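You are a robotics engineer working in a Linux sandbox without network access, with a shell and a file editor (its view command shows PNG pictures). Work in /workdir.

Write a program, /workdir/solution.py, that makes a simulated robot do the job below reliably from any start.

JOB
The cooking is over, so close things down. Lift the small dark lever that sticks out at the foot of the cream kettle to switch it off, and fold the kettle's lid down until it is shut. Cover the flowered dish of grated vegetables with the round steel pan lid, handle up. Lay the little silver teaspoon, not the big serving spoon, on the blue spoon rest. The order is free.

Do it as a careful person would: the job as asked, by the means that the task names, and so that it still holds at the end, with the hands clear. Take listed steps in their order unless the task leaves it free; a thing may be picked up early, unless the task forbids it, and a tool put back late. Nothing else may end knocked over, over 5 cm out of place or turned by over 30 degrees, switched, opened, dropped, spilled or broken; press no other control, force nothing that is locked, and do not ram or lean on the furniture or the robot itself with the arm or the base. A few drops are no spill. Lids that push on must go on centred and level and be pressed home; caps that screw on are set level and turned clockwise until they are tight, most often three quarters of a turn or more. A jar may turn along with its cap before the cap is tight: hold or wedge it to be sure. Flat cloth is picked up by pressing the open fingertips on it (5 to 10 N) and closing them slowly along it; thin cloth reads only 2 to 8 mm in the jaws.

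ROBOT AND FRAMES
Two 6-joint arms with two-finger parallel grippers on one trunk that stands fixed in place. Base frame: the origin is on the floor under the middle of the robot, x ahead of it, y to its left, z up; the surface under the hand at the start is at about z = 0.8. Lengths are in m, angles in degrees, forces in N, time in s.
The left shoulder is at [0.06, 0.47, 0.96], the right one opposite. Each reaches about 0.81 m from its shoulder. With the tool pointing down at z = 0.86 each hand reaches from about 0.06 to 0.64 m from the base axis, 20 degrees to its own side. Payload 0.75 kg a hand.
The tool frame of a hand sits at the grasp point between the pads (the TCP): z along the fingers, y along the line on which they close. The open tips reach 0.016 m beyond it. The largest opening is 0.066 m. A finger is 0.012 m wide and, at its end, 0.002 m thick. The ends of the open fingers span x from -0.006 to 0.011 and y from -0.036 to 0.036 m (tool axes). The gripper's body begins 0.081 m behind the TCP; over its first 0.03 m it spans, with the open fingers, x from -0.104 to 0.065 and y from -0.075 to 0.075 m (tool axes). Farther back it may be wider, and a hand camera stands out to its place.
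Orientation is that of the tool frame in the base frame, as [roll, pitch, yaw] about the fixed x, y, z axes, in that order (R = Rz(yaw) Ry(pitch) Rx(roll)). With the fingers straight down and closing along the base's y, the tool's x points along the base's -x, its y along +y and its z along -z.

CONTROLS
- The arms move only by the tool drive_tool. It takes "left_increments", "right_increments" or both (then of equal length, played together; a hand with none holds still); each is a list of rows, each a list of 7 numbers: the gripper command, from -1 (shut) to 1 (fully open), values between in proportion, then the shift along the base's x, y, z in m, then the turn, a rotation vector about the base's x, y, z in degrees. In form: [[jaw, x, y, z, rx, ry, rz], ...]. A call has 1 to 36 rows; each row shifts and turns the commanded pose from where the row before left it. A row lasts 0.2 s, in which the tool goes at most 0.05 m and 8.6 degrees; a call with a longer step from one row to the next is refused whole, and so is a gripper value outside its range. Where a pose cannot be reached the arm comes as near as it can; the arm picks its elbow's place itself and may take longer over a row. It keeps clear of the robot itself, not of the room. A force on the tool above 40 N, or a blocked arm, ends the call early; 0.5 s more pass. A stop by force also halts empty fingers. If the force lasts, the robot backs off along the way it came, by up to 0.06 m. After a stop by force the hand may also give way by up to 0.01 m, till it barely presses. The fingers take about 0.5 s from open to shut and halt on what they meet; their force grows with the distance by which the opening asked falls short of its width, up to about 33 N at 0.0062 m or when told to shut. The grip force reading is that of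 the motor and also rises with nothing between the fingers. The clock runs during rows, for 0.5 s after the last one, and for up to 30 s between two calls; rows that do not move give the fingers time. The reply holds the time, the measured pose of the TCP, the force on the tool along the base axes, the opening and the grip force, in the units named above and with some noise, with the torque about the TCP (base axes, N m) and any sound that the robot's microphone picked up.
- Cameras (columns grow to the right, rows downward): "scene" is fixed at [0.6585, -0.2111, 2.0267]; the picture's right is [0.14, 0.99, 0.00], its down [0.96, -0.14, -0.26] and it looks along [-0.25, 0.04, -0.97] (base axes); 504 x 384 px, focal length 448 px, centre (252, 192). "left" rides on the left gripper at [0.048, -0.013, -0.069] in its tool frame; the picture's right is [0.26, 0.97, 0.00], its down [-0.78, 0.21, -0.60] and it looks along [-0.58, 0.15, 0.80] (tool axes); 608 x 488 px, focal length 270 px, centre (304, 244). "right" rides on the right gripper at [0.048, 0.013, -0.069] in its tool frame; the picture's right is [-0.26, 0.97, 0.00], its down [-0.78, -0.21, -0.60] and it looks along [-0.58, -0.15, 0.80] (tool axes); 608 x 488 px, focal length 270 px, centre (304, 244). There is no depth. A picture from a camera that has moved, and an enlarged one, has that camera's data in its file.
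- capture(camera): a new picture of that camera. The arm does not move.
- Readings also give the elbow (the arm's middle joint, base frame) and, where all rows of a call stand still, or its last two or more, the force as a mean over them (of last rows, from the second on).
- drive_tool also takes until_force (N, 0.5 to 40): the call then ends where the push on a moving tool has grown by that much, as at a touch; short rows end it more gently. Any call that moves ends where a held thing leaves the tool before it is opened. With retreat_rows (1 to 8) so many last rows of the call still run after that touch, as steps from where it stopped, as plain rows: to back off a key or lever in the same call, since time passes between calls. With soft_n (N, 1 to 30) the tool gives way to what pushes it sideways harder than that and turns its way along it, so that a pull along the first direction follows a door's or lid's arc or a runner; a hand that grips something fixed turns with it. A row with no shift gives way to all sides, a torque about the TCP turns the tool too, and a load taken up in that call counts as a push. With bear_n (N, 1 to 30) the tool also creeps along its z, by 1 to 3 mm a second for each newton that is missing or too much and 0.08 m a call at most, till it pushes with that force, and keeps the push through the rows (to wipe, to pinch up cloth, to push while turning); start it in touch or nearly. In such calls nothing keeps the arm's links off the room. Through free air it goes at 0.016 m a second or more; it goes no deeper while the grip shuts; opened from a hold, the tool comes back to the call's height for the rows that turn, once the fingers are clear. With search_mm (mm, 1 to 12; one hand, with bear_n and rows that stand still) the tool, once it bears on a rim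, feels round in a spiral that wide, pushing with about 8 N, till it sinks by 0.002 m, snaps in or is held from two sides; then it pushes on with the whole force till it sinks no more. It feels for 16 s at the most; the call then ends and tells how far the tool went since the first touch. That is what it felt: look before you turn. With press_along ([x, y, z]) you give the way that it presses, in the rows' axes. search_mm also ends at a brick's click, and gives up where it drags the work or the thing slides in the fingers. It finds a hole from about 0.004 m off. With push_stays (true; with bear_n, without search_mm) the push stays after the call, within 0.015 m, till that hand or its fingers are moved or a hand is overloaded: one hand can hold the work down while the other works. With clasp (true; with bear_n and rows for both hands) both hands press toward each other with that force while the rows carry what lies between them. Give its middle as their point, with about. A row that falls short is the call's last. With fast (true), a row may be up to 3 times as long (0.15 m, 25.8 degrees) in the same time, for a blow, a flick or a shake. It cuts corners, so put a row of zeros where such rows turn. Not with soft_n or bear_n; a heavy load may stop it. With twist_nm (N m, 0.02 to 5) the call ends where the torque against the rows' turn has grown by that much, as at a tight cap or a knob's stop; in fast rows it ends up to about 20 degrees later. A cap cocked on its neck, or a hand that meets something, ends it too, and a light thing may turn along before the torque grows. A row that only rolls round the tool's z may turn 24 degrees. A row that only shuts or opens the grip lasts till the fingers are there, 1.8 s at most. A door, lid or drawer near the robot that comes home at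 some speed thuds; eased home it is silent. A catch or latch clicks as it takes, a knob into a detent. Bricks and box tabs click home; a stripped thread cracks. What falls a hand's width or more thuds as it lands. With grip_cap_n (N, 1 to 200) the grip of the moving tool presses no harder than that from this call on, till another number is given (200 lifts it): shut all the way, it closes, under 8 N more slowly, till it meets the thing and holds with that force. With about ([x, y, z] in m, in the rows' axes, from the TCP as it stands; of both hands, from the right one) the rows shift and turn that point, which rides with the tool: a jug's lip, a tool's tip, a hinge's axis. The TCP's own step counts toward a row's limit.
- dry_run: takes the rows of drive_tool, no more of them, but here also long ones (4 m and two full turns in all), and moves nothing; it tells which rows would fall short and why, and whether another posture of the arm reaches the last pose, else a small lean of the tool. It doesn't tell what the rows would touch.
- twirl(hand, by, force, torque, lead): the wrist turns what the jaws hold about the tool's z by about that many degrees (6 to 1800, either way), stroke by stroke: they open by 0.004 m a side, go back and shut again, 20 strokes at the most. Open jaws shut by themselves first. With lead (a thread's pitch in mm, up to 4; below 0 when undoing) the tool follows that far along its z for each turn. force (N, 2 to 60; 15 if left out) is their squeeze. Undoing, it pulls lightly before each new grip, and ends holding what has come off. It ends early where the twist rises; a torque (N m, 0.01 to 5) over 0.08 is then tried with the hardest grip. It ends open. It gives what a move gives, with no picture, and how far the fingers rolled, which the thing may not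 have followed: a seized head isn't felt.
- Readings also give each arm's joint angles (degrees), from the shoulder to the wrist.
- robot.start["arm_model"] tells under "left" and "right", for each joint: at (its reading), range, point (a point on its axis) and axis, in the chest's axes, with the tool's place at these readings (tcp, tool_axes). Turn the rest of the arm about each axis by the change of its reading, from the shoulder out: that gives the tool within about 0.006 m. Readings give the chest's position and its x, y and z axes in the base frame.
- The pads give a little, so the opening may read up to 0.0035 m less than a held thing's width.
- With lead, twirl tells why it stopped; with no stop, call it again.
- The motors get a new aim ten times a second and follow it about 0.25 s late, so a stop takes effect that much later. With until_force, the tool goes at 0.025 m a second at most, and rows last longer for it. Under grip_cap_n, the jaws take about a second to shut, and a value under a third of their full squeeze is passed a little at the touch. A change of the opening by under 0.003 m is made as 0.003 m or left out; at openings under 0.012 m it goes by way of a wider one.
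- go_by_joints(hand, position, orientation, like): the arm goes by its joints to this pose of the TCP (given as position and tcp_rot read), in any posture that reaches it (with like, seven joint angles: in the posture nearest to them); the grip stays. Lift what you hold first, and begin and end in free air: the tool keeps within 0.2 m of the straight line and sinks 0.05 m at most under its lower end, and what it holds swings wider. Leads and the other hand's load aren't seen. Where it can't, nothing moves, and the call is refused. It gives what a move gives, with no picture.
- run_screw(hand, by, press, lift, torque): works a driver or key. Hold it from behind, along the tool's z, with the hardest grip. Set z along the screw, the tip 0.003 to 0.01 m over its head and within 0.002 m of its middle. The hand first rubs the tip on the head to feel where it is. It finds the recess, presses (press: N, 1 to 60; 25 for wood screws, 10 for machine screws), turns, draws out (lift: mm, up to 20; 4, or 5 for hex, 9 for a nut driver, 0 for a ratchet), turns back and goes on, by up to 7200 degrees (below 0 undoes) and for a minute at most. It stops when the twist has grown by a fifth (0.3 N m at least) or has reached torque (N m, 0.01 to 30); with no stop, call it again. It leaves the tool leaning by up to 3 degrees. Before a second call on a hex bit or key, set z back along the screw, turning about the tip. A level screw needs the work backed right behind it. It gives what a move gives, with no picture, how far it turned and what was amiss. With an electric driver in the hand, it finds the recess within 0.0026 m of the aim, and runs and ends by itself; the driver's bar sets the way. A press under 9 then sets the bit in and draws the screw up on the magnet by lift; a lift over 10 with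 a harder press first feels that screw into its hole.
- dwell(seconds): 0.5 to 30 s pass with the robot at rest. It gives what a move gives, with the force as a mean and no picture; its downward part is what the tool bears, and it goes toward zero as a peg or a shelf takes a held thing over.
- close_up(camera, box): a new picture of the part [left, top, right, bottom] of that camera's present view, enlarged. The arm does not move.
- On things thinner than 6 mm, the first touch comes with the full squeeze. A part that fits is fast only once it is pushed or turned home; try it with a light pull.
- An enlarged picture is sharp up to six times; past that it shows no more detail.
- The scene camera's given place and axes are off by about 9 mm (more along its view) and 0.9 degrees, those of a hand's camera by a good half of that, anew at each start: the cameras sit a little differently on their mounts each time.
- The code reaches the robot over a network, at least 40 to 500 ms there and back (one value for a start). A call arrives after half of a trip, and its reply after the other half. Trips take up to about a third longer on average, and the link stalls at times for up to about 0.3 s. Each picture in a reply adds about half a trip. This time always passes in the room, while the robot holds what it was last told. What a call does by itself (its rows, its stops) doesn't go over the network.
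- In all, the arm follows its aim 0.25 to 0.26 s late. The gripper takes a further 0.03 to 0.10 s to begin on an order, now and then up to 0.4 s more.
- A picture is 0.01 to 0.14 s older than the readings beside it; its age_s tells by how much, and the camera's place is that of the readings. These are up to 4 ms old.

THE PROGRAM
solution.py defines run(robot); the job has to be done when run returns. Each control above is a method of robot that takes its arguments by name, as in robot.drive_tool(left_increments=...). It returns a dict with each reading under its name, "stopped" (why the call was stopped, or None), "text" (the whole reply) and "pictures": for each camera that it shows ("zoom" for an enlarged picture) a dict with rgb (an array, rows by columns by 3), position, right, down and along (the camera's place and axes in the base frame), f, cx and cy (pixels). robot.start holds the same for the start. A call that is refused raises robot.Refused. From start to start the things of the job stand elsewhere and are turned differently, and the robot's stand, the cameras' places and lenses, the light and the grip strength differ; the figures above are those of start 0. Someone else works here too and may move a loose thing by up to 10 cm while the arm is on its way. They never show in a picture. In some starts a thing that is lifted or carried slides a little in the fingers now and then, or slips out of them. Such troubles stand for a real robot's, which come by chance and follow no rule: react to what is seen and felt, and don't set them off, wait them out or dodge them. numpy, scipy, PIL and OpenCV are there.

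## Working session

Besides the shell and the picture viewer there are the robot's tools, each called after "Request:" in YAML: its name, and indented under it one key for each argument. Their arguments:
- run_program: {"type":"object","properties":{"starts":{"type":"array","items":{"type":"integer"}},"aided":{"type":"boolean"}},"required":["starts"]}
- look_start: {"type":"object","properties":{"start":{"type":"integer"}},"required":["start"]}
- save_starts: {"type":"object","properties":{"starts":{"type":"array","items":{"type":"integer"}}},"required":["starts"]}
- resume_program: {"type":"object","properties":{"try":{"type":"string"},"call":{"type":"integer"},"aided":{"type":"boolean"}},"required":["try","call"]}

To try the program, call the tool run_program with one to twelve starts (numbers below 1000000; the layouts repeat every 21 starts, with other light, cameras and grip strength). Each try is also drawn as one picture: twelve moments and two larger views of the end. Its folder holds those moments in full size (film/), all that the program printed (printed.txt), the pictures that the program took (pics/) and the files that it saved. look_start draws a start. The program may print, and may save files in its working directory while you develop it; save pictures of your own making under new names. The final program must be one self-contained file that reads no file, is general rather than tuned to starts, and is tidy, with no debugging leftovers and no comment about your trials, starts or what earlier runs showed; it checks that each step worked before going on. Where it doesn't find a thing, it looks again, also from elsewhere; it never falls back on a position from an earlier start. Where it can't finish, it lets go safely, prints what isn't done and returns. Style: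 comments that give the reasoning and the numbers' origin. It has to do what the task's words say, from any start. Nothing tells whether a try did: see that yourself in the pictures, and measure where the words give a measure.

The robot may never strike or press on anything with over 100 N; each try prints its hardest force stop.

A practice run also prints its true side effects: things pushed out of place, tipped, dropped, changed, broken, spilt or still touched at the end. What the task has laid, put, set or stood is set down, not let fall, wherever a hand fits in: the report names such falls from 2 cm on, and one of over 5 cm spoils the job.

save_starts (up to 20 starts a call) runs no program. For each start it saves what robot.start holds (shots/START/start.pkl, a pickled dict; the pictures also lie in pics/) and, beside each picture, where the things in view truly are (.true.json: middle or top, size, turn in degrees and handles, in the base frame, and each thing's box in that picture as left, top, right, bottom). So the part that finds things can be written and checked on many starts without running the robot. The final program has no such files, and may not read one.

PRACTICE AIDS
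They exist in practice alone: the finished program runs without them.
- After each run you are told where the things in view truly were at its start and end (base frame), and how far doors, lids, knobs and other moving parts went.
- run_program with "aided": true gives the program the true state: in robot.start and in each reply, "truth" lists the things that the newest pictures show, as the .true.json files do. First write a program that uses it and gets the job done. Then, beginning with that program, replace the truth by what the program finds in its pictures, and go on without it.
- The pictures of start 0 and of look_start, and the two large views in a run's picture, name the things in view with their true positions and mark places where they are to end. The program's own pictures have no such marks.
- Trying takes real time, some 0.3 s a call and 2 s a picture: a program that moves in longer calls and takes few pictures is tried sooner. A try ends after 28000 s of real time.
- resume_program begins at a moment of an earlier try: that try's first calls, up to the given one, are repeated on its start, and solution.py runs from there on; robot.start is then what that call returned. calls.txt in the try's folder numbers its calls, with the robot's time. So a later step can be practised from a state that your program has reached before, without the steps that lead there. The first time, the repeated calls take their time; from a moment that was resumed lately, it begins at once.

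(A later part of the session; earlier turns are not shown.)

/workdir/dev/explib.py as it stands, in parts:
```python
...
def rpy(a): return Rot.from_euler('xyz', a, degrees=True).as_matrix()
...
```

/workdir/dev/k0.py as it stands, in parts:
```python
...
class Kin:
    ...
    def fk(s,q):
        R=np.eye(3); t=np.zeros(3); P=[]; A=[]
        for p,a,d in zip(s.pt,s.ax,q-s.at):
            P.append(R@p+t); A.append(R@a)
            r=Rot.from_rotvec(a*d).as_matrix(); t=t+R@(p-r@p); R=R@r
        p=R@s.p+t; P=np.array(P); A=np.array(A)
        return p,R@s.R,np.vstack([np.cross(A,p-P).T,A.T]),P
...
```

```bash
cd /workdir; cat dev/e4.py; cat tmp/fing.py; cat dev/mont.py
```

```text
def run(robot):
    a=Arm(robot); K=Kin(robot.start); log=[]
    qr=lambda: np.radians(np.array(a.last['right_joint angles'])[K.use])
    for P,R in (([0.35,-0.42,0.92],tool(0,0)),([0.58,-0.27,0.92],tool(30,35)),([0.28,-0.1,0.92],tool(35,30))):
        a.go([0.36,-0.33,1.0],tool(20,15))
        a.go(P,R); q=K.ik(a.p,a.R,qr()); L=[]
        for d in [.4]*8+[-.4]*14+[.4]*12+[0,0,0]:
            q=q+np.radians(d)*np.array([1,1,-1,1,1,1]); p,R,_,_=K.fk(q); a.go(p,R,hold=0); L.append((np.degrees(q),np.degrees(qr()),a.last))
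        log.append(L)
    a.go([0.4,-0.35,1.1],tool(20,40))
    a.go([0.5,-0.42,1.1],tool(10,90)); print(a.last['text'])
    pickle.dump(log,open('out.pkl','wb'))
import sys,pickle,time; sys.path.insert(0,'dev')
from v0 import *
from explib import rpy
from scipy.optimize import minimize, least_squares
from scipy.ndimage import map_coordinates
np.set_printoptions(precision=4,suppress=True,linewidth=200)
P0=np.array([0.048,0.013,-0.0685]); 
R0=Rot.from_matrix(np.array([[-.2565,.9665,0],[-.775,-.2057,-.5972],[-.5772,-.1528,.8022]]).T).as_matrix()
def segs(sh,w=0.0659):
    xa,xb,y0,th,ax,ay,bx,by=sh; out=[]
    for s in(-1,1):
        y=y0+(w-0.0659)/2
        A=np.array([xa,s*(y+th),.016]); A0=np.array([xa,s*y,.016]); B=np.array([xb,s*y,.016])
        L=[(A+0.03*np.array([ax,s*ay,-1]),A),(A0,B),(B,B+0.03*np.array([-bx,s*by,-1]))]
        out+= [(a,b) if s<0 else (b,a) for a,b in L]
    return out
def proj(P,t):
    d=(P-P0-t[:3])@(Rot.from_rotvec(t[3:]).as_matrix()@R0 if len(t)>3 else R0); return np.array([303.5,243.5])+270.4*d[...,:2]/d[...,2:]
def pts(sh,t,w=0.0659):
    U=[];N=[]
    for k,(a,b) in enumerate(segs(sh,w)):
        n=10 if k%3==1 else 16
        u=proj(a+(b-a)*np.linspace(.1,.9,n)[:,None],t); d=u[-1]-u[0]; d/=np.linalg.norm(d)
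        U.append(u); N.append(np.tile([d[1],-d[0]],(n,1)))
    return np.vstack(U),np.vstack(N)
def S(im,u): return map_coordinates(im,[u[...,1],u[...,0]],order=1,mode='nearest')
data=[]
for s in range(40):
    d=pickle.load(open(f'shots/{s}/start.pkl','rb')); data.append((s,d['pictures']['right']['rgb'],d['right_width']))
extra=[]
for i,s in enumerate((0,2,3)):
    st,tiles,out=pickle.load(open(f'runs/006_start{s}/out.pkl','rb'))
    for o in out[:2]: extra.append((s,o['pictures']['right']['rgb'],o['read']['right_width']))
sh=np.array([.0085,-.0005,.033,.001,.3,.35,.3,.1])
T={}
import itertools
Gd=np.array(list(itertools.product(np.arange(-12,13,1.5),np.arange(-12,13,1.5),np.arange(-12,13,2))))/1e3
PP=[pts(sh,t) for t in Gd]; U=np.array([p[0] for p in PP]); N=np.array([p[1] for p in PP])
for s,rgb,w in data:
    im=np.log(cv2.GaussianBlur(rgb.max(2).astype(np.float32),(0,0),2)+15)
    sc=np.minimum(S(im,U+5*N)-S(im,U-5*N),.7).mean(1)-.5*S(im,U-5*N).mean(1); T[s]=np.r_[Gd[sc.argmax()],0,0,0]
for rng in (12,6,3,3):
    E=[]
    for s,rgb,w in data+extra:
        im=cv2.GaussianBlur(rgb.max(2).astype(np.float32),(0,0),1)
        u,n=pts(sh,T[s],w); o=np.arange(-rng,rng+.1,.25)
        q=u[:,None]+o[None,:,None]*n[:,None]; g=S(im,q+n[:,None])-S(im,q-n[:,None]); E.append((u+o[g.argmax(1)][:,None]*n,n,g.max(1)>15))
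    def res(x):
        r=[]
        for (s,rgb,w),(e,n,ok) in zip(data+extra,E):
            r.append(((pts(x[:8],x[8+6*s:14+6*s],w)[0]-e)*n).sum(1)*ok)
        t=x[8:].reshape(-1,6); r.append((t/[.003,.003,.003,.005,.005,.005]*.4).ravel()); return np.concatenate(r)
    from scipy.sparse import lil_matrix
    m=84; Sp=lil_matrix((m*len(E)+240,248)); 
    for i,(s,_,_) in enumerate(data+extra): Sp[m*i:m*i+m,:8]=1; Sp[m*i:m*i+m,8+6*s:14+6*s]=1
    for i in range(240): Sp[m*len(E)+i,8+i]=1
    x=least_squares(res,np.r_[sh,np.array([T[s] for s in range(40)]).ravel()],jac_sparsity=Sp,loss='soft_l1',f_scale=.7,x_scale='jac',max_nfev=25).x
    sh=x[:8]; t=x[8:].reshape(-1,6); T=dict(enumerate(t)); r=res(x)[:m*len(E)]
    print(sh,np.median(np.abs(r)),t.mean(0),t.std(0))
print((t[:,:3]*1e3).round(1).T)
pickle.dump(T,open('tmp/mounts.pkl','wb'))
ims=[]
for s,rgb,w in data[:12]:
    im=cv2.resize(rgb[120:330,120:500],None,fx=1,fy=1); 
    for u in pts(sh,T[s],w)[0]: im[int(round(u[1]))-120 if u[1]<329 else 0,np.clip(int(round(u[0]))-120,0,379)]=(0,255,0)
    ims.append(im)
cv2.imwrite('tmp/m.png',np.vstack([np.hstack(ims[i:i+4]) for i in (0,4,8)])[...,::-1])
import sys
from PIL import Image, ImageDraw
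out,cols,scale=sys.argv[1],int(sys.argv[2]),float(sys.argv[3]); fs=sys.argv[4:]
ims=[Image.open(f).convert('RGB') for f in fs]
ims=[i.resize((int(i.width*scale),int(i.height*scale)),Image.LANCZOS) if scale!=1 else i for i in ims]
w=max(i.width for i in ims); h=max(i.height for i in ims)
W=Image.new('RGB',(w*cols,h*((len(ims)+cols-1)//cols)))
for k,(i,f) in enumerate(zip(ims,fs)):
    ImageDraw.Draw(i).text((4,4),'/'.join(f.split('/')[-3::2]),fill='yellow'); W.paste(i,(w*(k%cols),h*(k//cols)))
W.save(out)
```

View /workdir/start0/pics/000_scene.png

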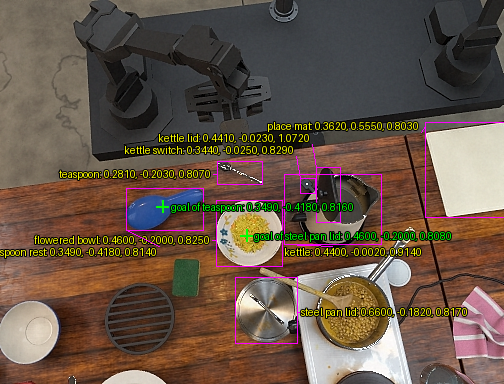

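```bash
cd /workdir; ls runs/006_start0 runs/006_start0/pics | head -100; cat shots/0/pics/*scene*.true.json | head -c 3000; ls shots/0/pics
```

```text
runs/006_start0:
calls.txt
film
film.png
out.pkl
pics
printed.txt
solution.py

runs/006_start0/pics:
000_left.json
000_left.png
000_right.json
000_right.png
000_scene.json
000_scene.png
004_scene.json
004_scene.png
005_zoom.json
005_zoom.png
006_zoom.json
006_zoom.png
007_zoom.json
007_zoom.png
008_zoom.json
008_zoom.png
009_zoom.json
009_zoom.png
010_zoom.json
010_zoom.png
011_zoom.json
011_zoom.png
012_zoom.json
012_zoom.png
013_zoom.json
013_zoom.png
015_right.json
015_right.png
018_right.json
018_right.png
020_right.json
020_right.png
022_right.json
022_right.png
025_right.json
025_right.png
027_right.json
027_right.png
030_right.json
030_right.png
033_right.json
033_right.png
035_right.json
035_right.png
038_right.json
038_right.png
040_right.json
040_right.png
043_right.json
043_right.png
045_right.json
045_right.png
047_right.json
047_right.png
050_right.json
050_right.png
052_right.json
052_right.png
055_right.json
055_right.png
057_right.json
057_right.png
059_right.json
059_right.png
062_right.json
062_right.png
064_right.json
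064_right.png
066_right.json
066_right.png
069_right.json
069_right.png
072_zoom.json
072_zoom.png
075_zoom.json
075_zoom.png
{"time_s": 0.0, "things": [{"name": "kettle switch", "centre": [0.344, -0.025, 0.829], "handles": [[0.339, -0.028, 0.831]], "moves": "turns", "axis": [0.5, -0.87, 0.0], "pivot": [0.377, -0.006, 0.838], "now": 14.0, "shut_open": [0.0, 14.0], "box": [300, 178, 315, 193]}, {"name": "kettle lid", "centre": [0.441, -0.023, 1.072], "handles": [[0.44, -0.044, 1.092]], "moves": "turns", "axis": [1.0, 0.0, 0.0], "pivot": [0.44, -0.032, 1.015], "now": 81.7, "shut_open": [0.0, 82.0], "box": [316, 167, 340, 222]}, {"name": "steel pan lid", "centre": [0.66, -0.182, 0.817], "size": [0.164, 0.164, 0.035], "yaw": -90.0, "tilt": 0, "foot_top_z": [0.8, 0.835], "handles": [[0.66, -0.182, 0.831]], "box": [235, 277, 297, 343]}, {"name": "flowered bowl", "centre": [0.46, -0.2, 0.825], "size": [0.175, 0.172, 0.05], "yaw": -90.0, "tilt": 0, "foot_top_z": [0.8, 0.85], "box": [216, 200, 282, 266]}, {"name": "teaspoon", "centre": [0.281, -0.203, 0.807], "size": [0.14, 0.029, 0.014], "yaw": -123.0, "tilt": 0, "foot_top_z": [0.8, 0.814], "handles": [[0.291, -0.187, 0.807]], "box": [217, 161, 262, 184]}, {"name": "spoon rest", "centre": [0.349, -0.418, 0.814], "size": [0.218, 0.095, 0.028], "yaw": -77.0, "tilt": 0, "foot_top_z": [0.8, 0.828], "box": [126, 188, 203, 230]}, {"name": "place mat", "centre": [0.362, 0.555, 0.803], "size": [0.42, 0.25, 0.006], "yaw": -90.0, "tilt": 0, "foot_top_z": [0.8, 0.806], "box": [425, 122, 504, 217]}, {"name": "kettle", "centre": [0.44, -0.002, 0.914], "size": [0.219, 0.156, 0.196], "yaw": -90.0, "tilt": 0, "foot_top_z": [0.816, 1.012], "handles": [[0.44, -0.095, 0.929]], "box": [284, 174, 381, 244]}]}000_left.json
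000_left.png
000_left.true.json
000_right.json
000_right.png
000_right.true.json
000_scene.json
000_scene.png
000_scene.true.json
```

```bash
cd /workdir; cat > tmp/a.py <<'E'
import pickle,cv2,numpy as np
ims=[]
for s in (0,2,3):
    st,tiles,out=pickle.load(open(f'runs/006_start{s}/out.pkl','rb'))
    row=[]
    for t in [tiles[0]]+tiles[5:10]:
        p=t['pictures'] if 'pictures' in t else t
        p=list(p.values())[0] if 'rgb' not in p else p
        row.append(p['rgb'])
    ims.append(row)
cv2.imwrite('tmp/m.png',np.vstack([np.hstack(ims[0][:3]),np.hstack(ims[0][3:]),np.hstack(ims[1][:3]),np.hstack(ims[1][3:])])[...,::-1])
E
python3 tmp/a.py
```

```text
(no output)
```

View /workdir/tmp/m.png

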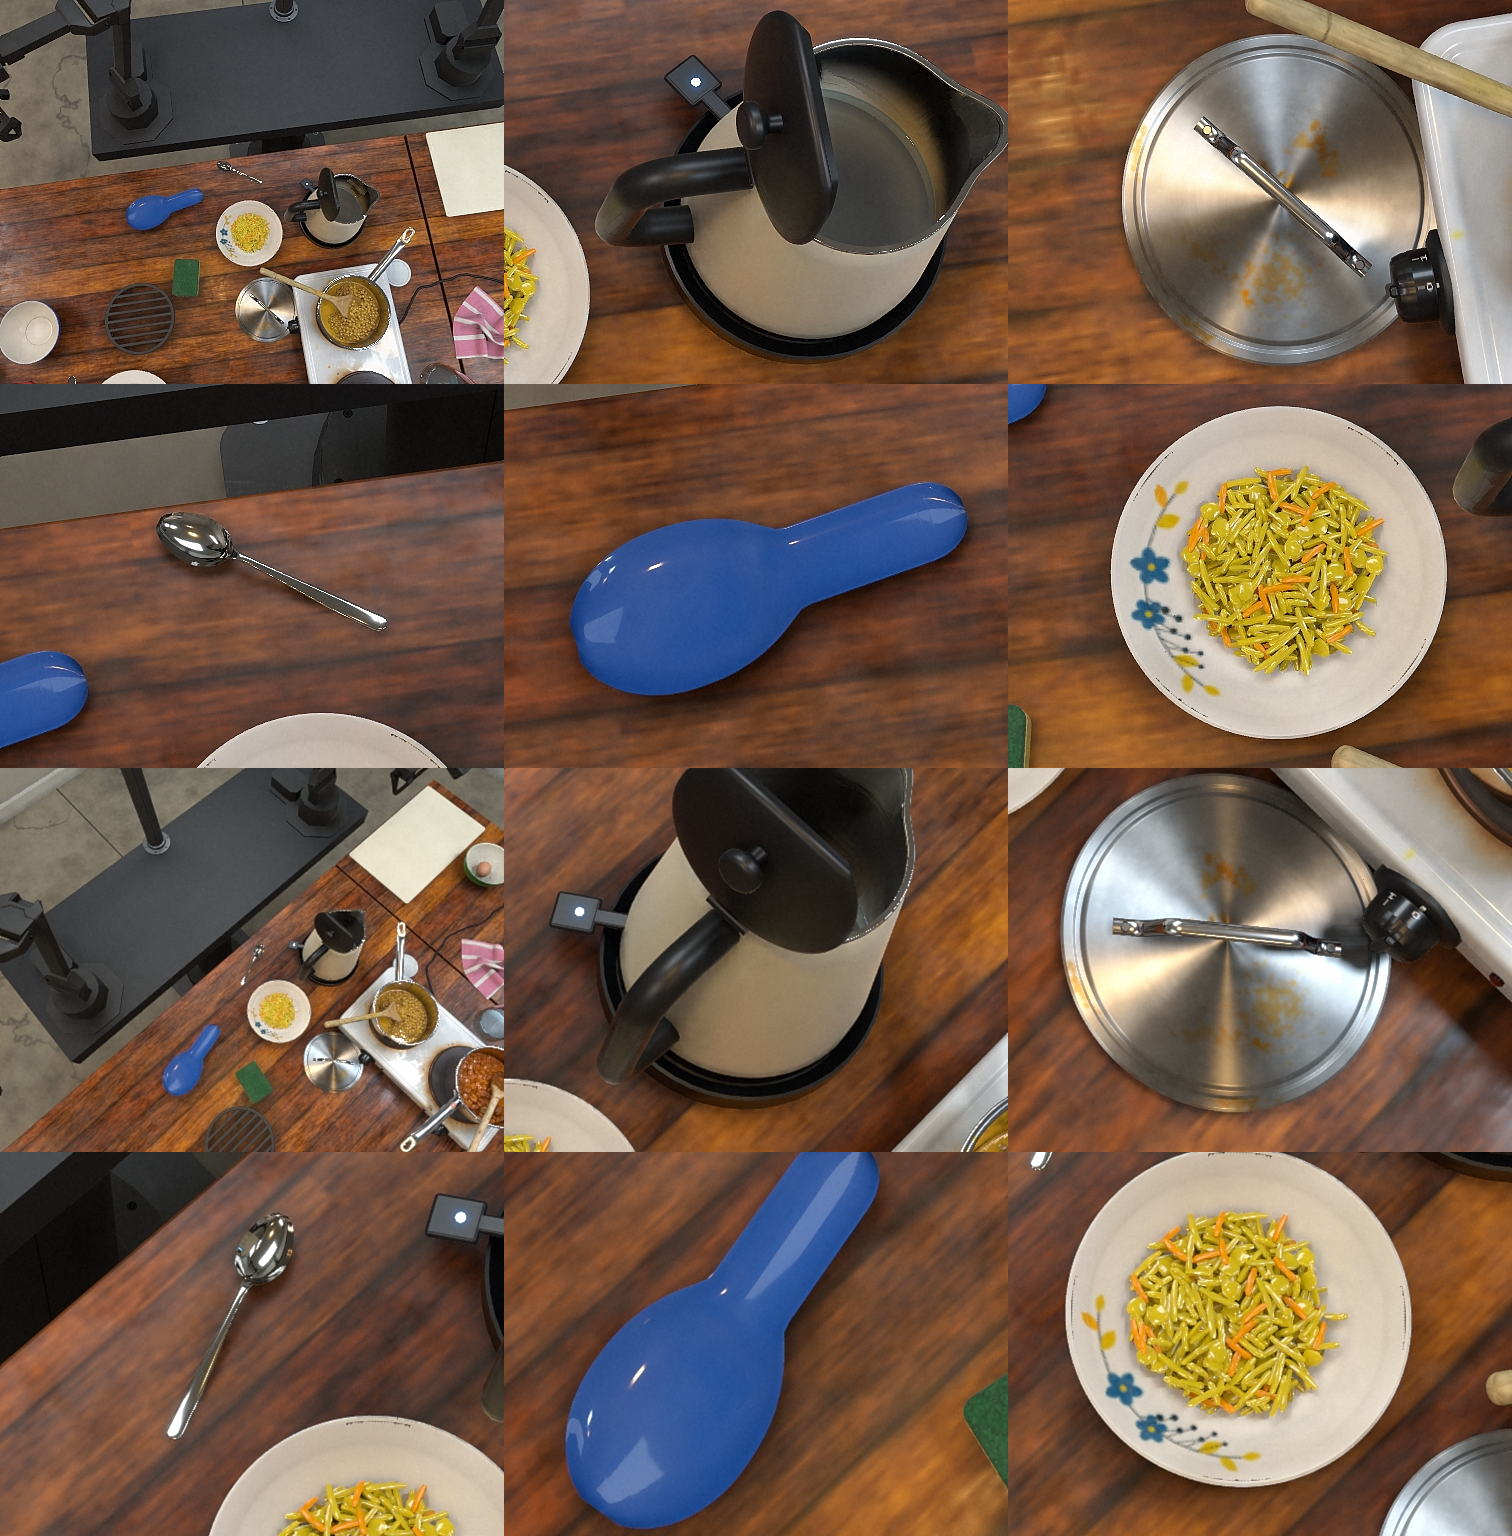

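```bash
cd /workdir; cat > tmp/a.py <<'E'
import pickle,cv2,numpy as np
st,tiles,out=pickle.load(open(f'runs/006_start0/out.pkl','rb'))
ims=[]
for i in (4,6,8,10,11,12,13,14,15,16,17,18,19,20,21,22):
    im=out[i]['pictures']['right']['rgb'].copy(); cv2.putText(im,str(i),(5,25),0,.8,(255,255,0),2)
    ims.append(cv2.resize(im,None,fx=.75,fy=.75,interpolation=cv2.INTER_AREA))
    print(i,out[i]['read']['right_position'],out[i]['read']['right_tcp_rot'],out[i]['read']['right_joint angles'])
cv2.imwrite('tmp/m.png',np.vstack([np.hstack(ims[i:i+4]) for i in range(0,16,4)])[...,::-1])
print(st['arm_model']['right'])
E
python3 tmp/a.py; cat dev/e3.py; cat tmp/ls2.py
```

```text
4 [0.3458, -0.4204, 0.9352] [179.3, -1.2, -179.9] [9.2, -6.8, 0.0, 122.5, 1.0, 65.5, 8.7]
6 [0.3417, -0.4205, 0.873] [177.9, 0.1, -110.4] [9.2, -0.3, 0.0, 129.0, 1.3, 53.0, -61.2]
8 [0.2786, -0.2076, 0.9286] [179.9, 0.1, 179.6] [50.2, 2.0, 0.0, 113.5, 0.1, 64.3, 50.5]
10 [0.2673, -0.2171, 0.9079] [177.8, -1.4, -90.4] [50.2, 3.0, 0.0, 116.7, 0.9, 62.8, -39.8]
11 [0.2715, -0.083, 0.927] [179.8, 19.4, -144.9] [65.6, 10.2, 0.0, 105.3, -12.7, 48.3, 37.6]
12 [0.2962, -0.0612, 0.8856] [179.5, 35.3, -145.1] [67.3, 14.9, 0.0, 113.5, -42.0, 26.8, 66.1]
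13 [0.3102, -0.0489, 0.8484] [179.8, 34.7, -149.3] [67.1, 22.7, 0.0, 109.4, -48.0, 26.8, 76.0]
14 [0.285, -0.067, 0.8777] [-179.5, 34.1, -149.3] [69.8, 15.5, 0.0, 113.7, -44.1, 31.1, 73.7]
15 [0.2822, -0.1776, 1.0233] [179.4, 38.9, -129.9] [53.6, -19.9, 0.0, 126.1, -2.7, 35.0, 4.9]
16 [0.4162, -0.3043, 0.9983] [179.0, 9.9, -155.1] [24.4, 1.1, 0.0, 101.1, 1.2, 67.9, -1.0]
17 [0.5309, -0.2837, 0.9346] [179.2, 24.3, -152.1] [20.0, 17.5, 0.0, 94.4, 5.8, 44.3, -11.5]
18 [0.5939, -0.2367, 0.8935] [178.9, 37.0, -150.3] [21.6, 29.2, 0.0, 88.6, 13.5, 26.3, -18.6]
19 [0.6243, -0.2097, 0.862] [178.6, 44.0, -148.4] [22.2, 37.3, 0.0, 84.2, 28.0, 17.0, -33.8]
20 [0.5382, -0.282, 0.902] [179.1, 38.4, -152.0] [18.9, 17.0, 0.0, 107.7, 21.0, 18.5, -27.2]
21 [0.4589, -0.2237, 0.9123] [179.8, 38.1, -151.7] [32.8, 8.7, 0.0, 117.7, -9.4, 15.9, 12.5]
22 [0.4591, -0.2047, 0.8875] [179.7, 39.9, -151.9] [35.4, 13.2, 0.0, 118.1, -25.8, 10.1, 31.1]
{'at': [49.02, 4.15, 0.0, 56.99, -0.01, 119.44, 48.9], 'range': [[-175.0, 175.0], [-104.0, 70.0], [0.0, 0.0], [2.0, 178.0], [-175.0, 175.0], [-105.0, 126.0], [-175.0, 175.0]], 'point': [[0.06, -0.47, -0.048], [0.06, -0.47, 0.0], [0.06, -0.47, 0.0], [0.1132, -0.4088, 0.2949], [0.2281, -0.2765, 0.3914], [0.2855, -0.2104, 0.4397], [0.2848, -0.2112, 0.335]], 'axis': [[0.0, 0.0, 1.0], [-0.755, 0.6558, 0.0], [0.0, 0.0, 0.0], [-0.755, 0.6558, 0.0], [0.5743, 0.6612, 0.4827], [-0.7549, 0.6559, -0.0002], [-0.0064, -0.0077, -1.0]], 'slides': [False, False, False, False, False, False, False], 'tcp': [0.2843, -0.2119, 0.24], 'tool_axes': [[-1.0, -0.0012, 0.0056], [-0.0012, 1.0, -0.0077], [-0.0056, -0.0077, -1.0]]}
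def run(robot):
    T={t['name']:t for t in robot.start['truth']}
    out=[]; tiles=[]
    a=Arm(robot)
    def cap(tag=''):
        x=robot.capture(camera='right'); x['cmd']=(a.p,a.R); x['read']=a.last; x['tag']=tag; out.append(x)
    sc=robot.start['pictures']['scene']
    def zoom(P,r):
        u,v=project(sc,P); u=np.clip(u,r,504-r); v=np.clip(v,r*.762,384-r*.762)
        return robot.close_up(camera='scene',box=[int(u-r),int(v-r*.762),int(u+r),int(v+r*.762)])
    sw=np.array(T['kettle switch']['centre']); lid=np.array(T['steel pan lid']['centre']); sp=np.array(T['teaspoon']['centre']); bw=np.array(T['flowered bowl']['centre']); rs=np.array(T['spoon rest']['centre'])
    a.go([0.25,-0.45,1.1],tool(0,0)); a.go([0.2,-0.7,1.1],tool(-45,0))
    print(robot.dry_run(right_increments=[[1,0.1,0.1,0,0,0,0],[1,1.,0,0,0,0,0]]))
    tiles.append(robot.capture(camera='scene'))
    for P in ([0.36,-0.42,.8],[0.36,-0.02,.8],[0.64,-0.42,.8],[0.64,-0.05,.8]):
        tiles.append(zoom(P,sc['f']*0.22))
    for n in ('kettle','steel pan lid','teaspoon','spoon rest','flowered bowl'):
        tiles.append(zoom(T[n]['centre'] if n in T else sw+[.096,.023,.085],sc['f']*(0.13 if n=='kettle' else 0.11)))
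    a.go([0.33,-0.58,0.95],tool(-20,-20),hold=3); cap('jaw')
    for j in (0.3,-0.4,-1): a.jaw=j; a.go(a.p,hold=3); cap('jaw')
    a.jaw=1
    a.go(rs+[0,0,.12],tool(0,0),hold=3); cap()
    a.go(rs+[0,0,.05],tool(0,0),hold=3); cap()
    a.go(rs+[0,0,.06],tool(70,0),hold=3); cap()
    a.go(rs+[0,0,.06],tool(-70,0),hold=3); cap()
    a.go(sp+[0,0,.12],tool(0,0),hold=3); cap()
    a.go(sp+[0,0,.04],tool(0,0),hold=3); cap()
    a.go(sp+[-0.01,-0.01,.11],tool(90,0),hold=3); cap()
    a.go(sw+[-0.07,-0.05,0.10],tool(35,20),hold=3); cap()
    a.go(sw+[-0.05,-0.035,0.05],tool(35,35),hold=3); cap()
    a.go(sw+[-0.03,-0.02,0.02],tool(30,35),hold=3); cap()
    a.go(sw+[-0.06,-0.04,0.06],tool(30,35),hold=3); cap()
    a.go(sw+[-0.06,-0.15,0.2],tool(50,40),hold=3); cap()
    a.go([0.42,-0.3,1.0],tool(25,10),hold=3); cap()
    a.go(lid+[-0.12,-0.1,.12],tool(28,25),hold=3); cap()
    a.go(lid+[-0.06,-0.05,.08],tool(30,38),hold=3); cap()
    a.go(lid+[-0.03,-0.025,.05],tool(32,45),hold=3); cap()
    a.go(lid+[-0.12,-0.1,.1],tool(28,40),hold=3); cap()
    a.go(bw+[0,-0.02,.1],tool(28,40),hold=3); cap()
    a.go(bw+[0,0,.06],tool(28,40),hold=3); cap()
    a.go([0.4,-0.35,1.1],tool(20,40))
    # gripper silhouettes
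    a.go([0.5,-0.42,1.1],tool(10,90),hold=3); x=zoom(a.pos-[.08,0,0],sc['f']*0.17); x['read']=a.last; tiles.append(x)
    a.go([0.5,-0.42,1.1],tool(10,90,90),hold=3); x=zoom(a.pos-[.08,0,0],sc['f']*0.17); x['read']=a.last; tiles.append(x)
    pickle.dump((robot.start,tiles,out),open('out.pkl','wb'))
import json,pickle,numpy as np
from PIL import Image, ImageDraw
for s in range(9,22):
    T={}
    for c in ['scene','right','left']:
        for t in json.load(open(f'shots/{s}/pics/000_{c}.true.json'))['things']: T[t['name']]=t
    d=pickle.load(open(f'shots/{s}/start.pkl','rb'))
    print(s,T.get('kettle switch',{}).get('centre'),T.get('kettle lid',{}).get('now'), d['right_position'],d['left_position'], d['pictures']['scene']['position'], d['pictures']['scene']['f'], list(T))
print({k:(v if k not in('pictures',) else None) for k,v in d.items()})
print({k:(v if k!='rgb' else v.shape) for k,v in d['pictures']['right'].items()})
for k in range(0,24,6):
    W=Image.new('RGB',(504*3,384*2))
    for i in range(6):
        d=pickle.load(open(f'shots/{k+i}/start.pkl','rb'))
        im=Image.fromarray(d['pictures']['scene']['rgb']); ImageDraw.Draw(im).text((5,5),str(k+i),fill='yellow')
        W.paste(im,(504*(i%3),384*(i//3)))
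    W.save(f'tmp/sc{k}.png')
```

View /workdir/tmp/m.png

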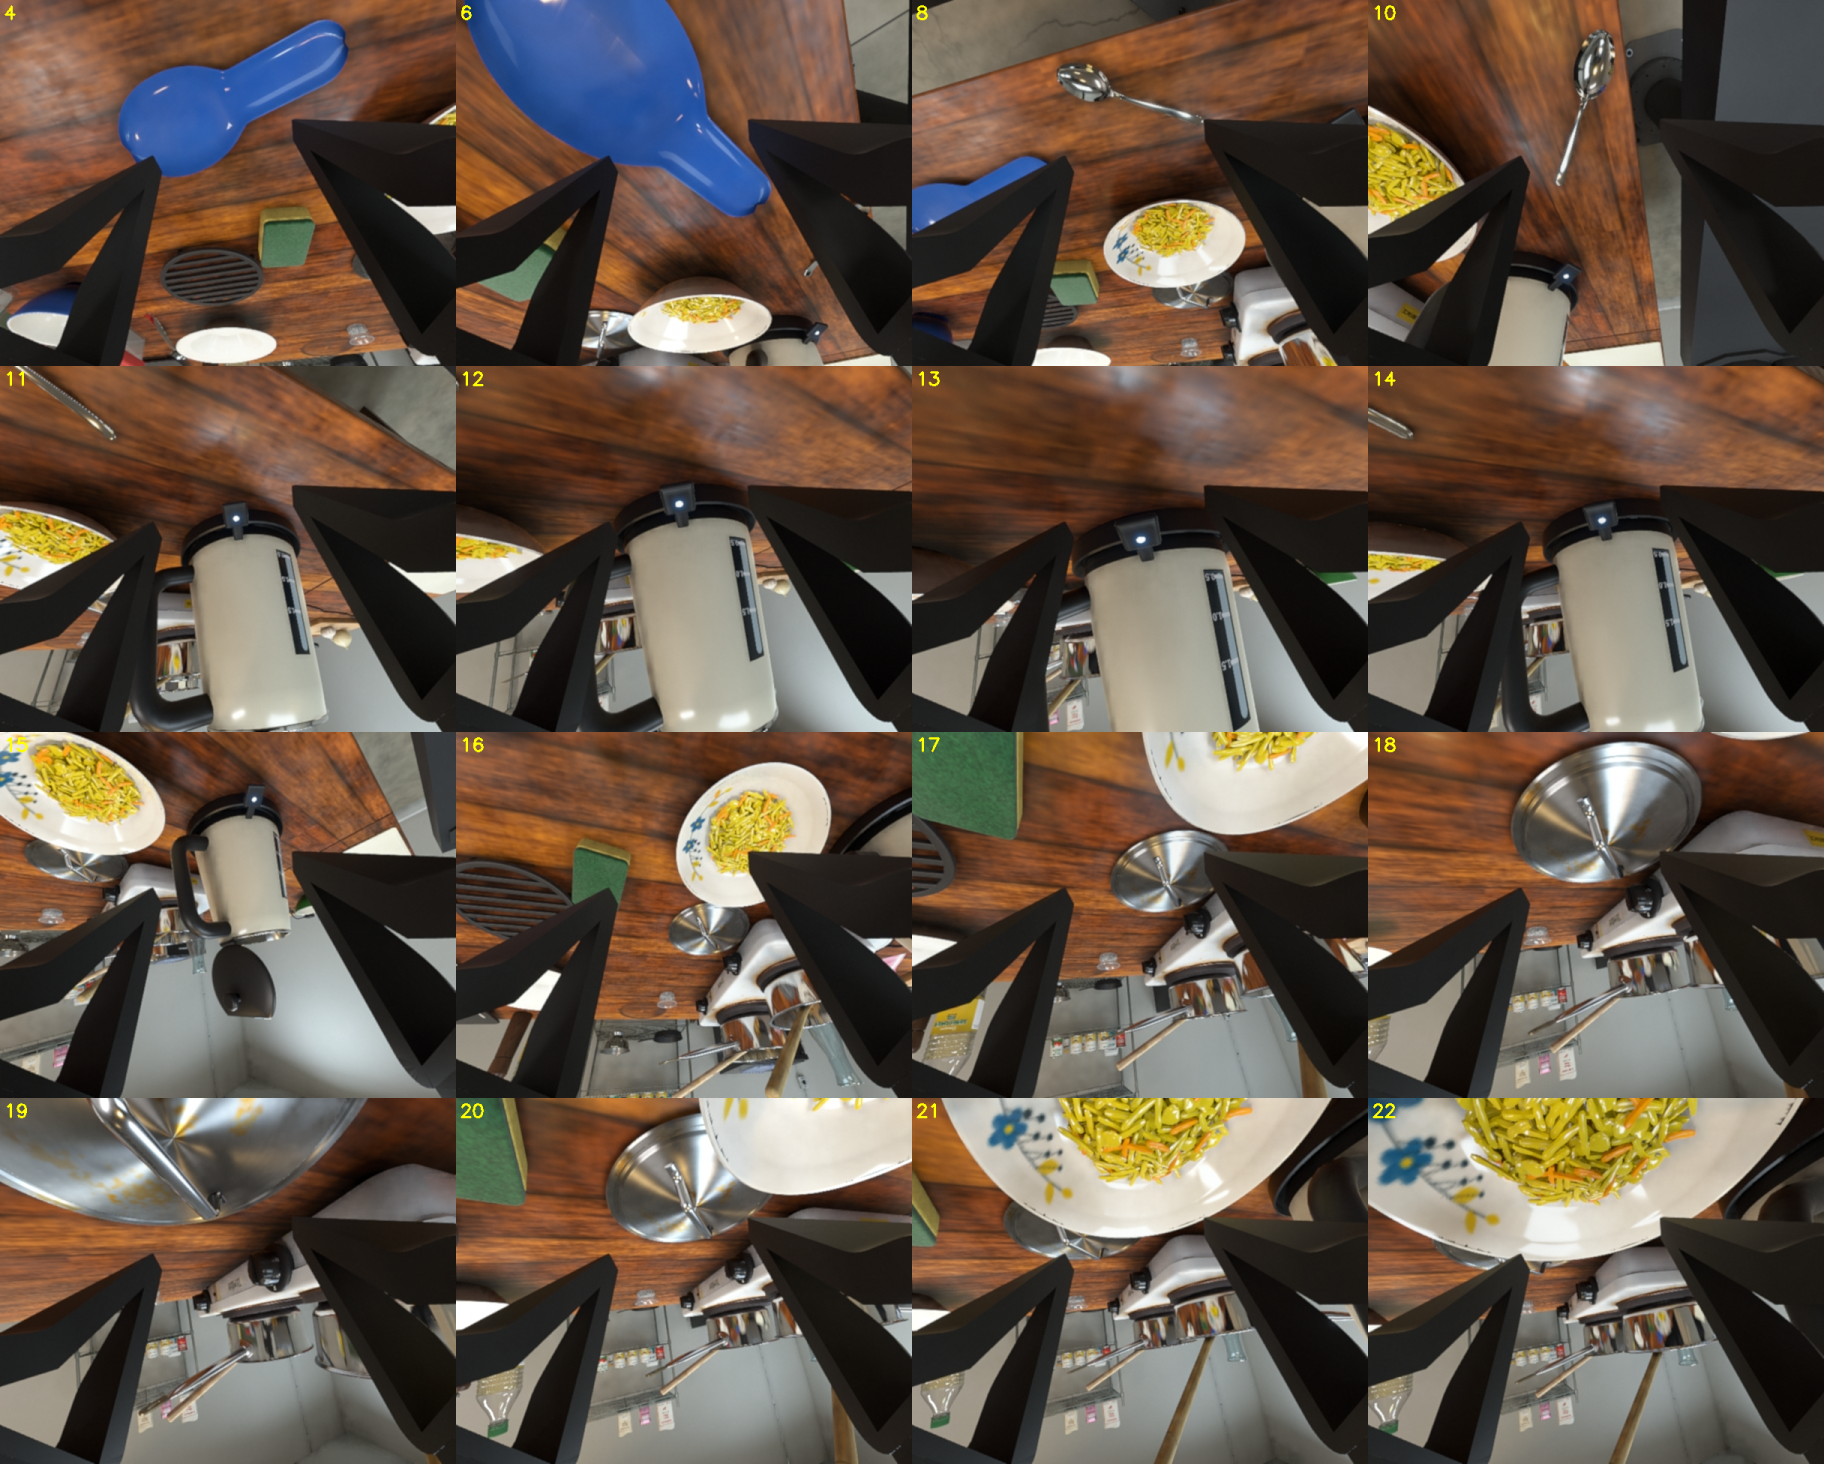

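```bash
cd /workdir; cat > tmp/a.py <<'E'
import json,pickle,numpy as np,sys
sys.path.insert(0,'dev')
from explib import *; from k0 import Kin
for s in range(21):
    T={}
    for k in (s,s+21):
      if k<40:
        for c in ['scene','right','left']:
            for t in json.load(open(f'shots/{k}/pics/000_{c}.true.json'))['things']: T.setdefault(t['name'],t)
    f=lambda n:(T[n]['centre'][:2],T[n].get('yaw')) if n in T else None
    d=pickle.load(open(f'shots/{s}/start.pkl','rb')); pic=d['pictures']['right']
    R=rpy(d['right_tcp_rot']); 
    print(s,'K',f('kettle'),'L',f('steel pan lid'),'D',f('flowered bowl'),'S',f('teaspoon'),'R',f('spoon rest'),(R.T@(np.array(pic['position'])-d['right_position'])).round(4),pic['f'])
st,tiles,out=pickle.load(open(f'runs/006_start0/out.pkl','rb'))
K=Kin(st)
for o in out[::2]:
    r=o['read']; p,R,_,_=K.fk(np.radians(np.array(r['right_joint angles'])[K.use])); pic=o['pictures']['right']; R2=rpy(r['right_tcp_rot'])
    print((p-r['right_position'])*1e3,Rot.from_matrix(R@R2.T).as_rotvec(degrees=True),R2.T@(np.array(pic['position'])-r['right_position']))
print({k:v for k,v in pic.items() if k!='rgb'}); print(r['text'])
E
python3 tmp/a.py; head -8 runs/006_start0/calls.txt | cut -c1-200; df -h /workdir | tail -1
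```

```text
0 K ([0.44, -0.002], -90.0) L ([0.66, -0.182], -90.0) D ([0.46, -0.2], -90.0) S ([0.281, -0.203], -123.0) R ([0.349, -0.418], -77.0) [ 0.0478  0.0139 -0.0684] 270.4
1 K ([0.44, 0.099], -90.0) L ([0.66, -0.082], -90.0) D ([0.426, -0.12], 92.0) S ([0.294, -0.045], -83.0) R ([0.369, -0.384], 138.0) [ 0.0489  0.0127 -0.0687] 270.4
2 K ([0.44, 0.098], -90.0) L ([0.66, -0.082], -90.0) D ([0.46, -0.1], -90.0) S ([0.299, -0.051], 111.0) R ([0.39, -0.357], -77.0) [ 0.0484  0.0119 -0.0685] 270.4
3 K ([0.49, -0.001], -90.0) L ([0.71, -0.182], -90.0) D ([0.51, -0.2], -90.0) S ([0.314, -0.176], -99.0) R ([0.422, -0.421], 79.0) [ 0.0475  0.0116 -0.0683] 270.4
4 K ([0.44, 0.048], -90.0) L ([0.66, -0.132], -90.0) D ([0.46, -0.15], -90.0) S ([0.25, -0.14], -102.0) R ([0.388, -0.375], 78.0) [ 0.0485  0.0118 -0.0685] 270.4
5 K ([0.44, 0.048], -90.0) L ([0.66, -0.132], -90.0) D ([0.46, -0.15], -90.0) S ([0.247, -0.137], -82.0) R ([0.33, -0.399], 122.0) [ 0.0483  0.0136 -0.0685] 270.4
6 K ([0.44, 0.048], -90.0) L ([0.66, -0.132], -90.0) D ([0.46, -0.15], -90.0) S ([0.275, -0.126], 63.0) R ([0.329, -0.426], 70.0) [ 0.0469  0.0124 -0.069 ] 270.4
7 K ([0.44, 0.048], -90.0) L ([0.66, -0.132], -90.0) D ([0.46, -0.15], -90.0) S ([0.322, -0.102], 69.0) R ([0.352, -0.365], 51.0) [ 0.0474  0.0137 -0.0686] 270.4
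8 K ([0.44, 0.049], -90.0) L ([0.66, -0.132], -90.0) D ([0.46, -0.15], -90.0) S ([0.307, -0.111], -122.0) R ([0.358, -0.349], -8.0) [ 0.047   0.0121 -0.0686] 270.4
9 K None L ([0.66, -0.082], -90.0) D ([0.46, -0.1], -90.0) S ([0.246, -0.001], 95.0) R ([0.351, -0.258], 177.0) [ 0.0468  0.0124 -0.0684] 270.4
10 K ([0.44, -0.001], -90.0) L ([0.66, -0.182], -90.0) D ([0.46, -0.2], -90.0) S ([0.281, -0.242], 142.0) R ([0.335, -0.409], -171.0) [ 0.0481  0.0117 -0.0684] 270.4
11 K ([0.49, -0.001], -90.0) L ([0.71, -0.182], -90.0) D ([0.51, -0.2], -90.0) S ([0.331, -0.186], 152.0) R ([0.334, -0.374], -95.0) [ 0.0488  0.0139 -0.068 ] 270.4
12 K ([0.44, 0.048], -90.0) L ([0.66, -0.132], -90.0) D ([0.46, -0.15], -90.0) S ([0.319, -0.138], -78.0) R ([0.393, -0.424], -77.0) [ 0.0474  0.0136 -0.0685] 270.4
13 K ([0.44, 0.048], -90.0) L ([0.66, -0.132], -90.0) D ([0.46, -0.15], -90.0) S ([0.274, -0.156], -90.0) R ([0.323, -0.422], -125.0) [ 0.049   0.0131 -0.0683] 270.4
14 K ([0.44, 0.048], -90.0) L ([0.66, -0.132], -90.0) D ([0.46, -0.15], -90.0) S ([0.309, -0.144], -88.0) R ([0.333, -0.383], -112.0) [ 0.0478  0.0142 -0.0682] 270.4
15 K ([0.44, 0.048], -90.0) L ([0.66, -0.132], -90.0) D ([0.46, -0.15], -90.0) S ([0.317, -0.135], 117.0) R ([0.339, -0.396], 59.0) [ 0.0469  0.0135 -0.0682] 270.4
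16 K ([0.44, 0.049], -90.0) L ([0.66, -0.132], -90.0) D ([0.46, -0.15], -90.0) S ([0.306, -0.17], 80.0) R ([0.354, -0.361], -1.0) [ 0.0474  0.0136 -0.0684] 270.4
17 K ([0.44, -0.001], -90.0) L ([0.66, -0.182], -90.0) D ([0.46, -0.2], -90.0) S ([0.288, -0.199], -57.0) R ([0.329, -0.42], -165.0) [ 0.0482  0.012  -0.0683] 270.4
18 K ([0.44, -0.002], -90.0) L ([0.66, -0.182], -90.0) D ([0.46, -0.2], -90.0) S ([0.297, -0.15], 54.0) R ([0.282, -0.382], 101.0) [ 0.0487  0.0127 -0.0685] 270.4
19 K ([0.44, 0.048], -90.0) L ([0.66, -0.132], -90.0) D ([0.458, -0.166], 178.0) S ([0.295, -0.074], 100.0) R ([0.366, -0.416], 174.0) [ 0.047   0.0138 -0.0688] 270.4
20 K ([0.44, 0.049], -90.0) L ([0.66, -0.132], -90.0) D ([0.46, -0.15], -90.0) S ([0.265, -0.093], -117.0) R ([0.315, -0.442], 33.0) [ 0.0484  0.013  -0.0688] 270.4
[-0.2044 -0.25   -0.3696] [-0.0475 -0.0445  0.0211] [ 0.0481  0.0135 -0.0683]
[ 0.1928 -0.4546 -0.0618] [-0.0583 -0.0446  0.0179] [ 0.0476  0.0136 -0.0682]
[-0.2371 -0.1662 -0.1336] [ 0.0032  0.073  -0.0713] [ 0.0478  0.0137 -0.0684]
[ 0.1764 -0.1127  0.0111] [-0.0338 -0.1193 -0.0543] [ 0.0467  0.0131 -0.0682]
[-0.2078  0.1296  0.1463] [ 0.1131 -0.0125  0.0023] [ 0.048   0.0138 -0.0687]
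[-0.1675  0.2301  0.3001] [ 0.0239 -0.0064 -0.0575] [ 0.0467  0.0127 -0.069 ]
[-0.0432 -0.3401 -0.5947] [-0.015   0.0342 -0.0291] [ 0.048   0.0135 -0.0682]
[-0.2615 -0.0576  0.2905] [0.0143 0.0187 0.0075] [ 0.0476  0.0136 -0.0686]
[0.0097 0.1352 0.3019] [ 0.0444 -0.0524  0.0036] [ 0.0478  0.0138 -0.0684]
[-0.3976  0.1084 -0.2547] [ 0.0252  0.0371 -0.0938] [ 0.0481  0.0137 -0.0684]
[ 0.104  -0.2692  0.1887] [ 0.0309 -0.0601 -0.0236] [ 0.0481  0.0138 -0.0686]
[-0.0326 -0.3821 -0.5486] [ 0.0057  0.0671 -0.0721] [ 0.0482  0.014  -0.0681]
{'position': array([ 0.3815, -0.2307,  0.9089]), 'right': array([-0.2842,  0.9437,  0.1692]), 'down': array([ 0.2875, -0.0844,  0.9541]), 'along': array([ 0.9146,  0.3199, -0.2474]), 'f': 270.4, 'cx': 304.0, 'cy': 244.0, 'age_s': 0.095}
time: 63.9
left_position: [0.3009, 0.4702, 1.197]
left_tcp_rot: [-179.9, -0.6, 180.0]
left_contact_force: [0.6, -0.1, 0.3]
left_mean force: [-0.42, 0.07, -0.13]
left_moment: [0.04, 0.01, 0.04]
left_width: 0.0659
left_finger_force: 0.0
left_joint angles: [-0.1, -16.2, 0.0, 80.1, 0.1, 116.7, -0.1]
left_elbow: [0.034, 0.4702, 1.2649]
right_position: [0.4591, -0.2047, 0.8875]
right_tcp_rot: [179.7, 39.9, -151.9]
right_contact_force: [-0.9, 0.7, 5.6]
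right_mean force: [0.48, 0.92, 5.62]
right_moment: [-0.3, 0.26, -0.17]
right_width: 0.0659
right_finger_force: 0.0
right_joint angles: [35.4, 13.2, 0.0, 118.1, -25.8, 10.1, 31.1]
right_elbow: [0.1629, -0.3968, 1.238]
right joints allow a turn about the tool's z of: [140.0, -210.0]
chest position: [0.0, -0.0, 0.9599]
chest axes: [[1.0, 0.0, 0.0], [0.0, 1.0, 0.0], [0.0, 0.0, 1.0]]
1 2.2 s drive_tool
2 4.5 s drive_tool
3 4.7 s dry_run
4 4.8 s capture
5 5.0 s close_up
6 5.2 s close_up
7 5.5 s close_up
8 5.7 s close_up
/dev/vda        252G  1.7G   80G   3% /
```

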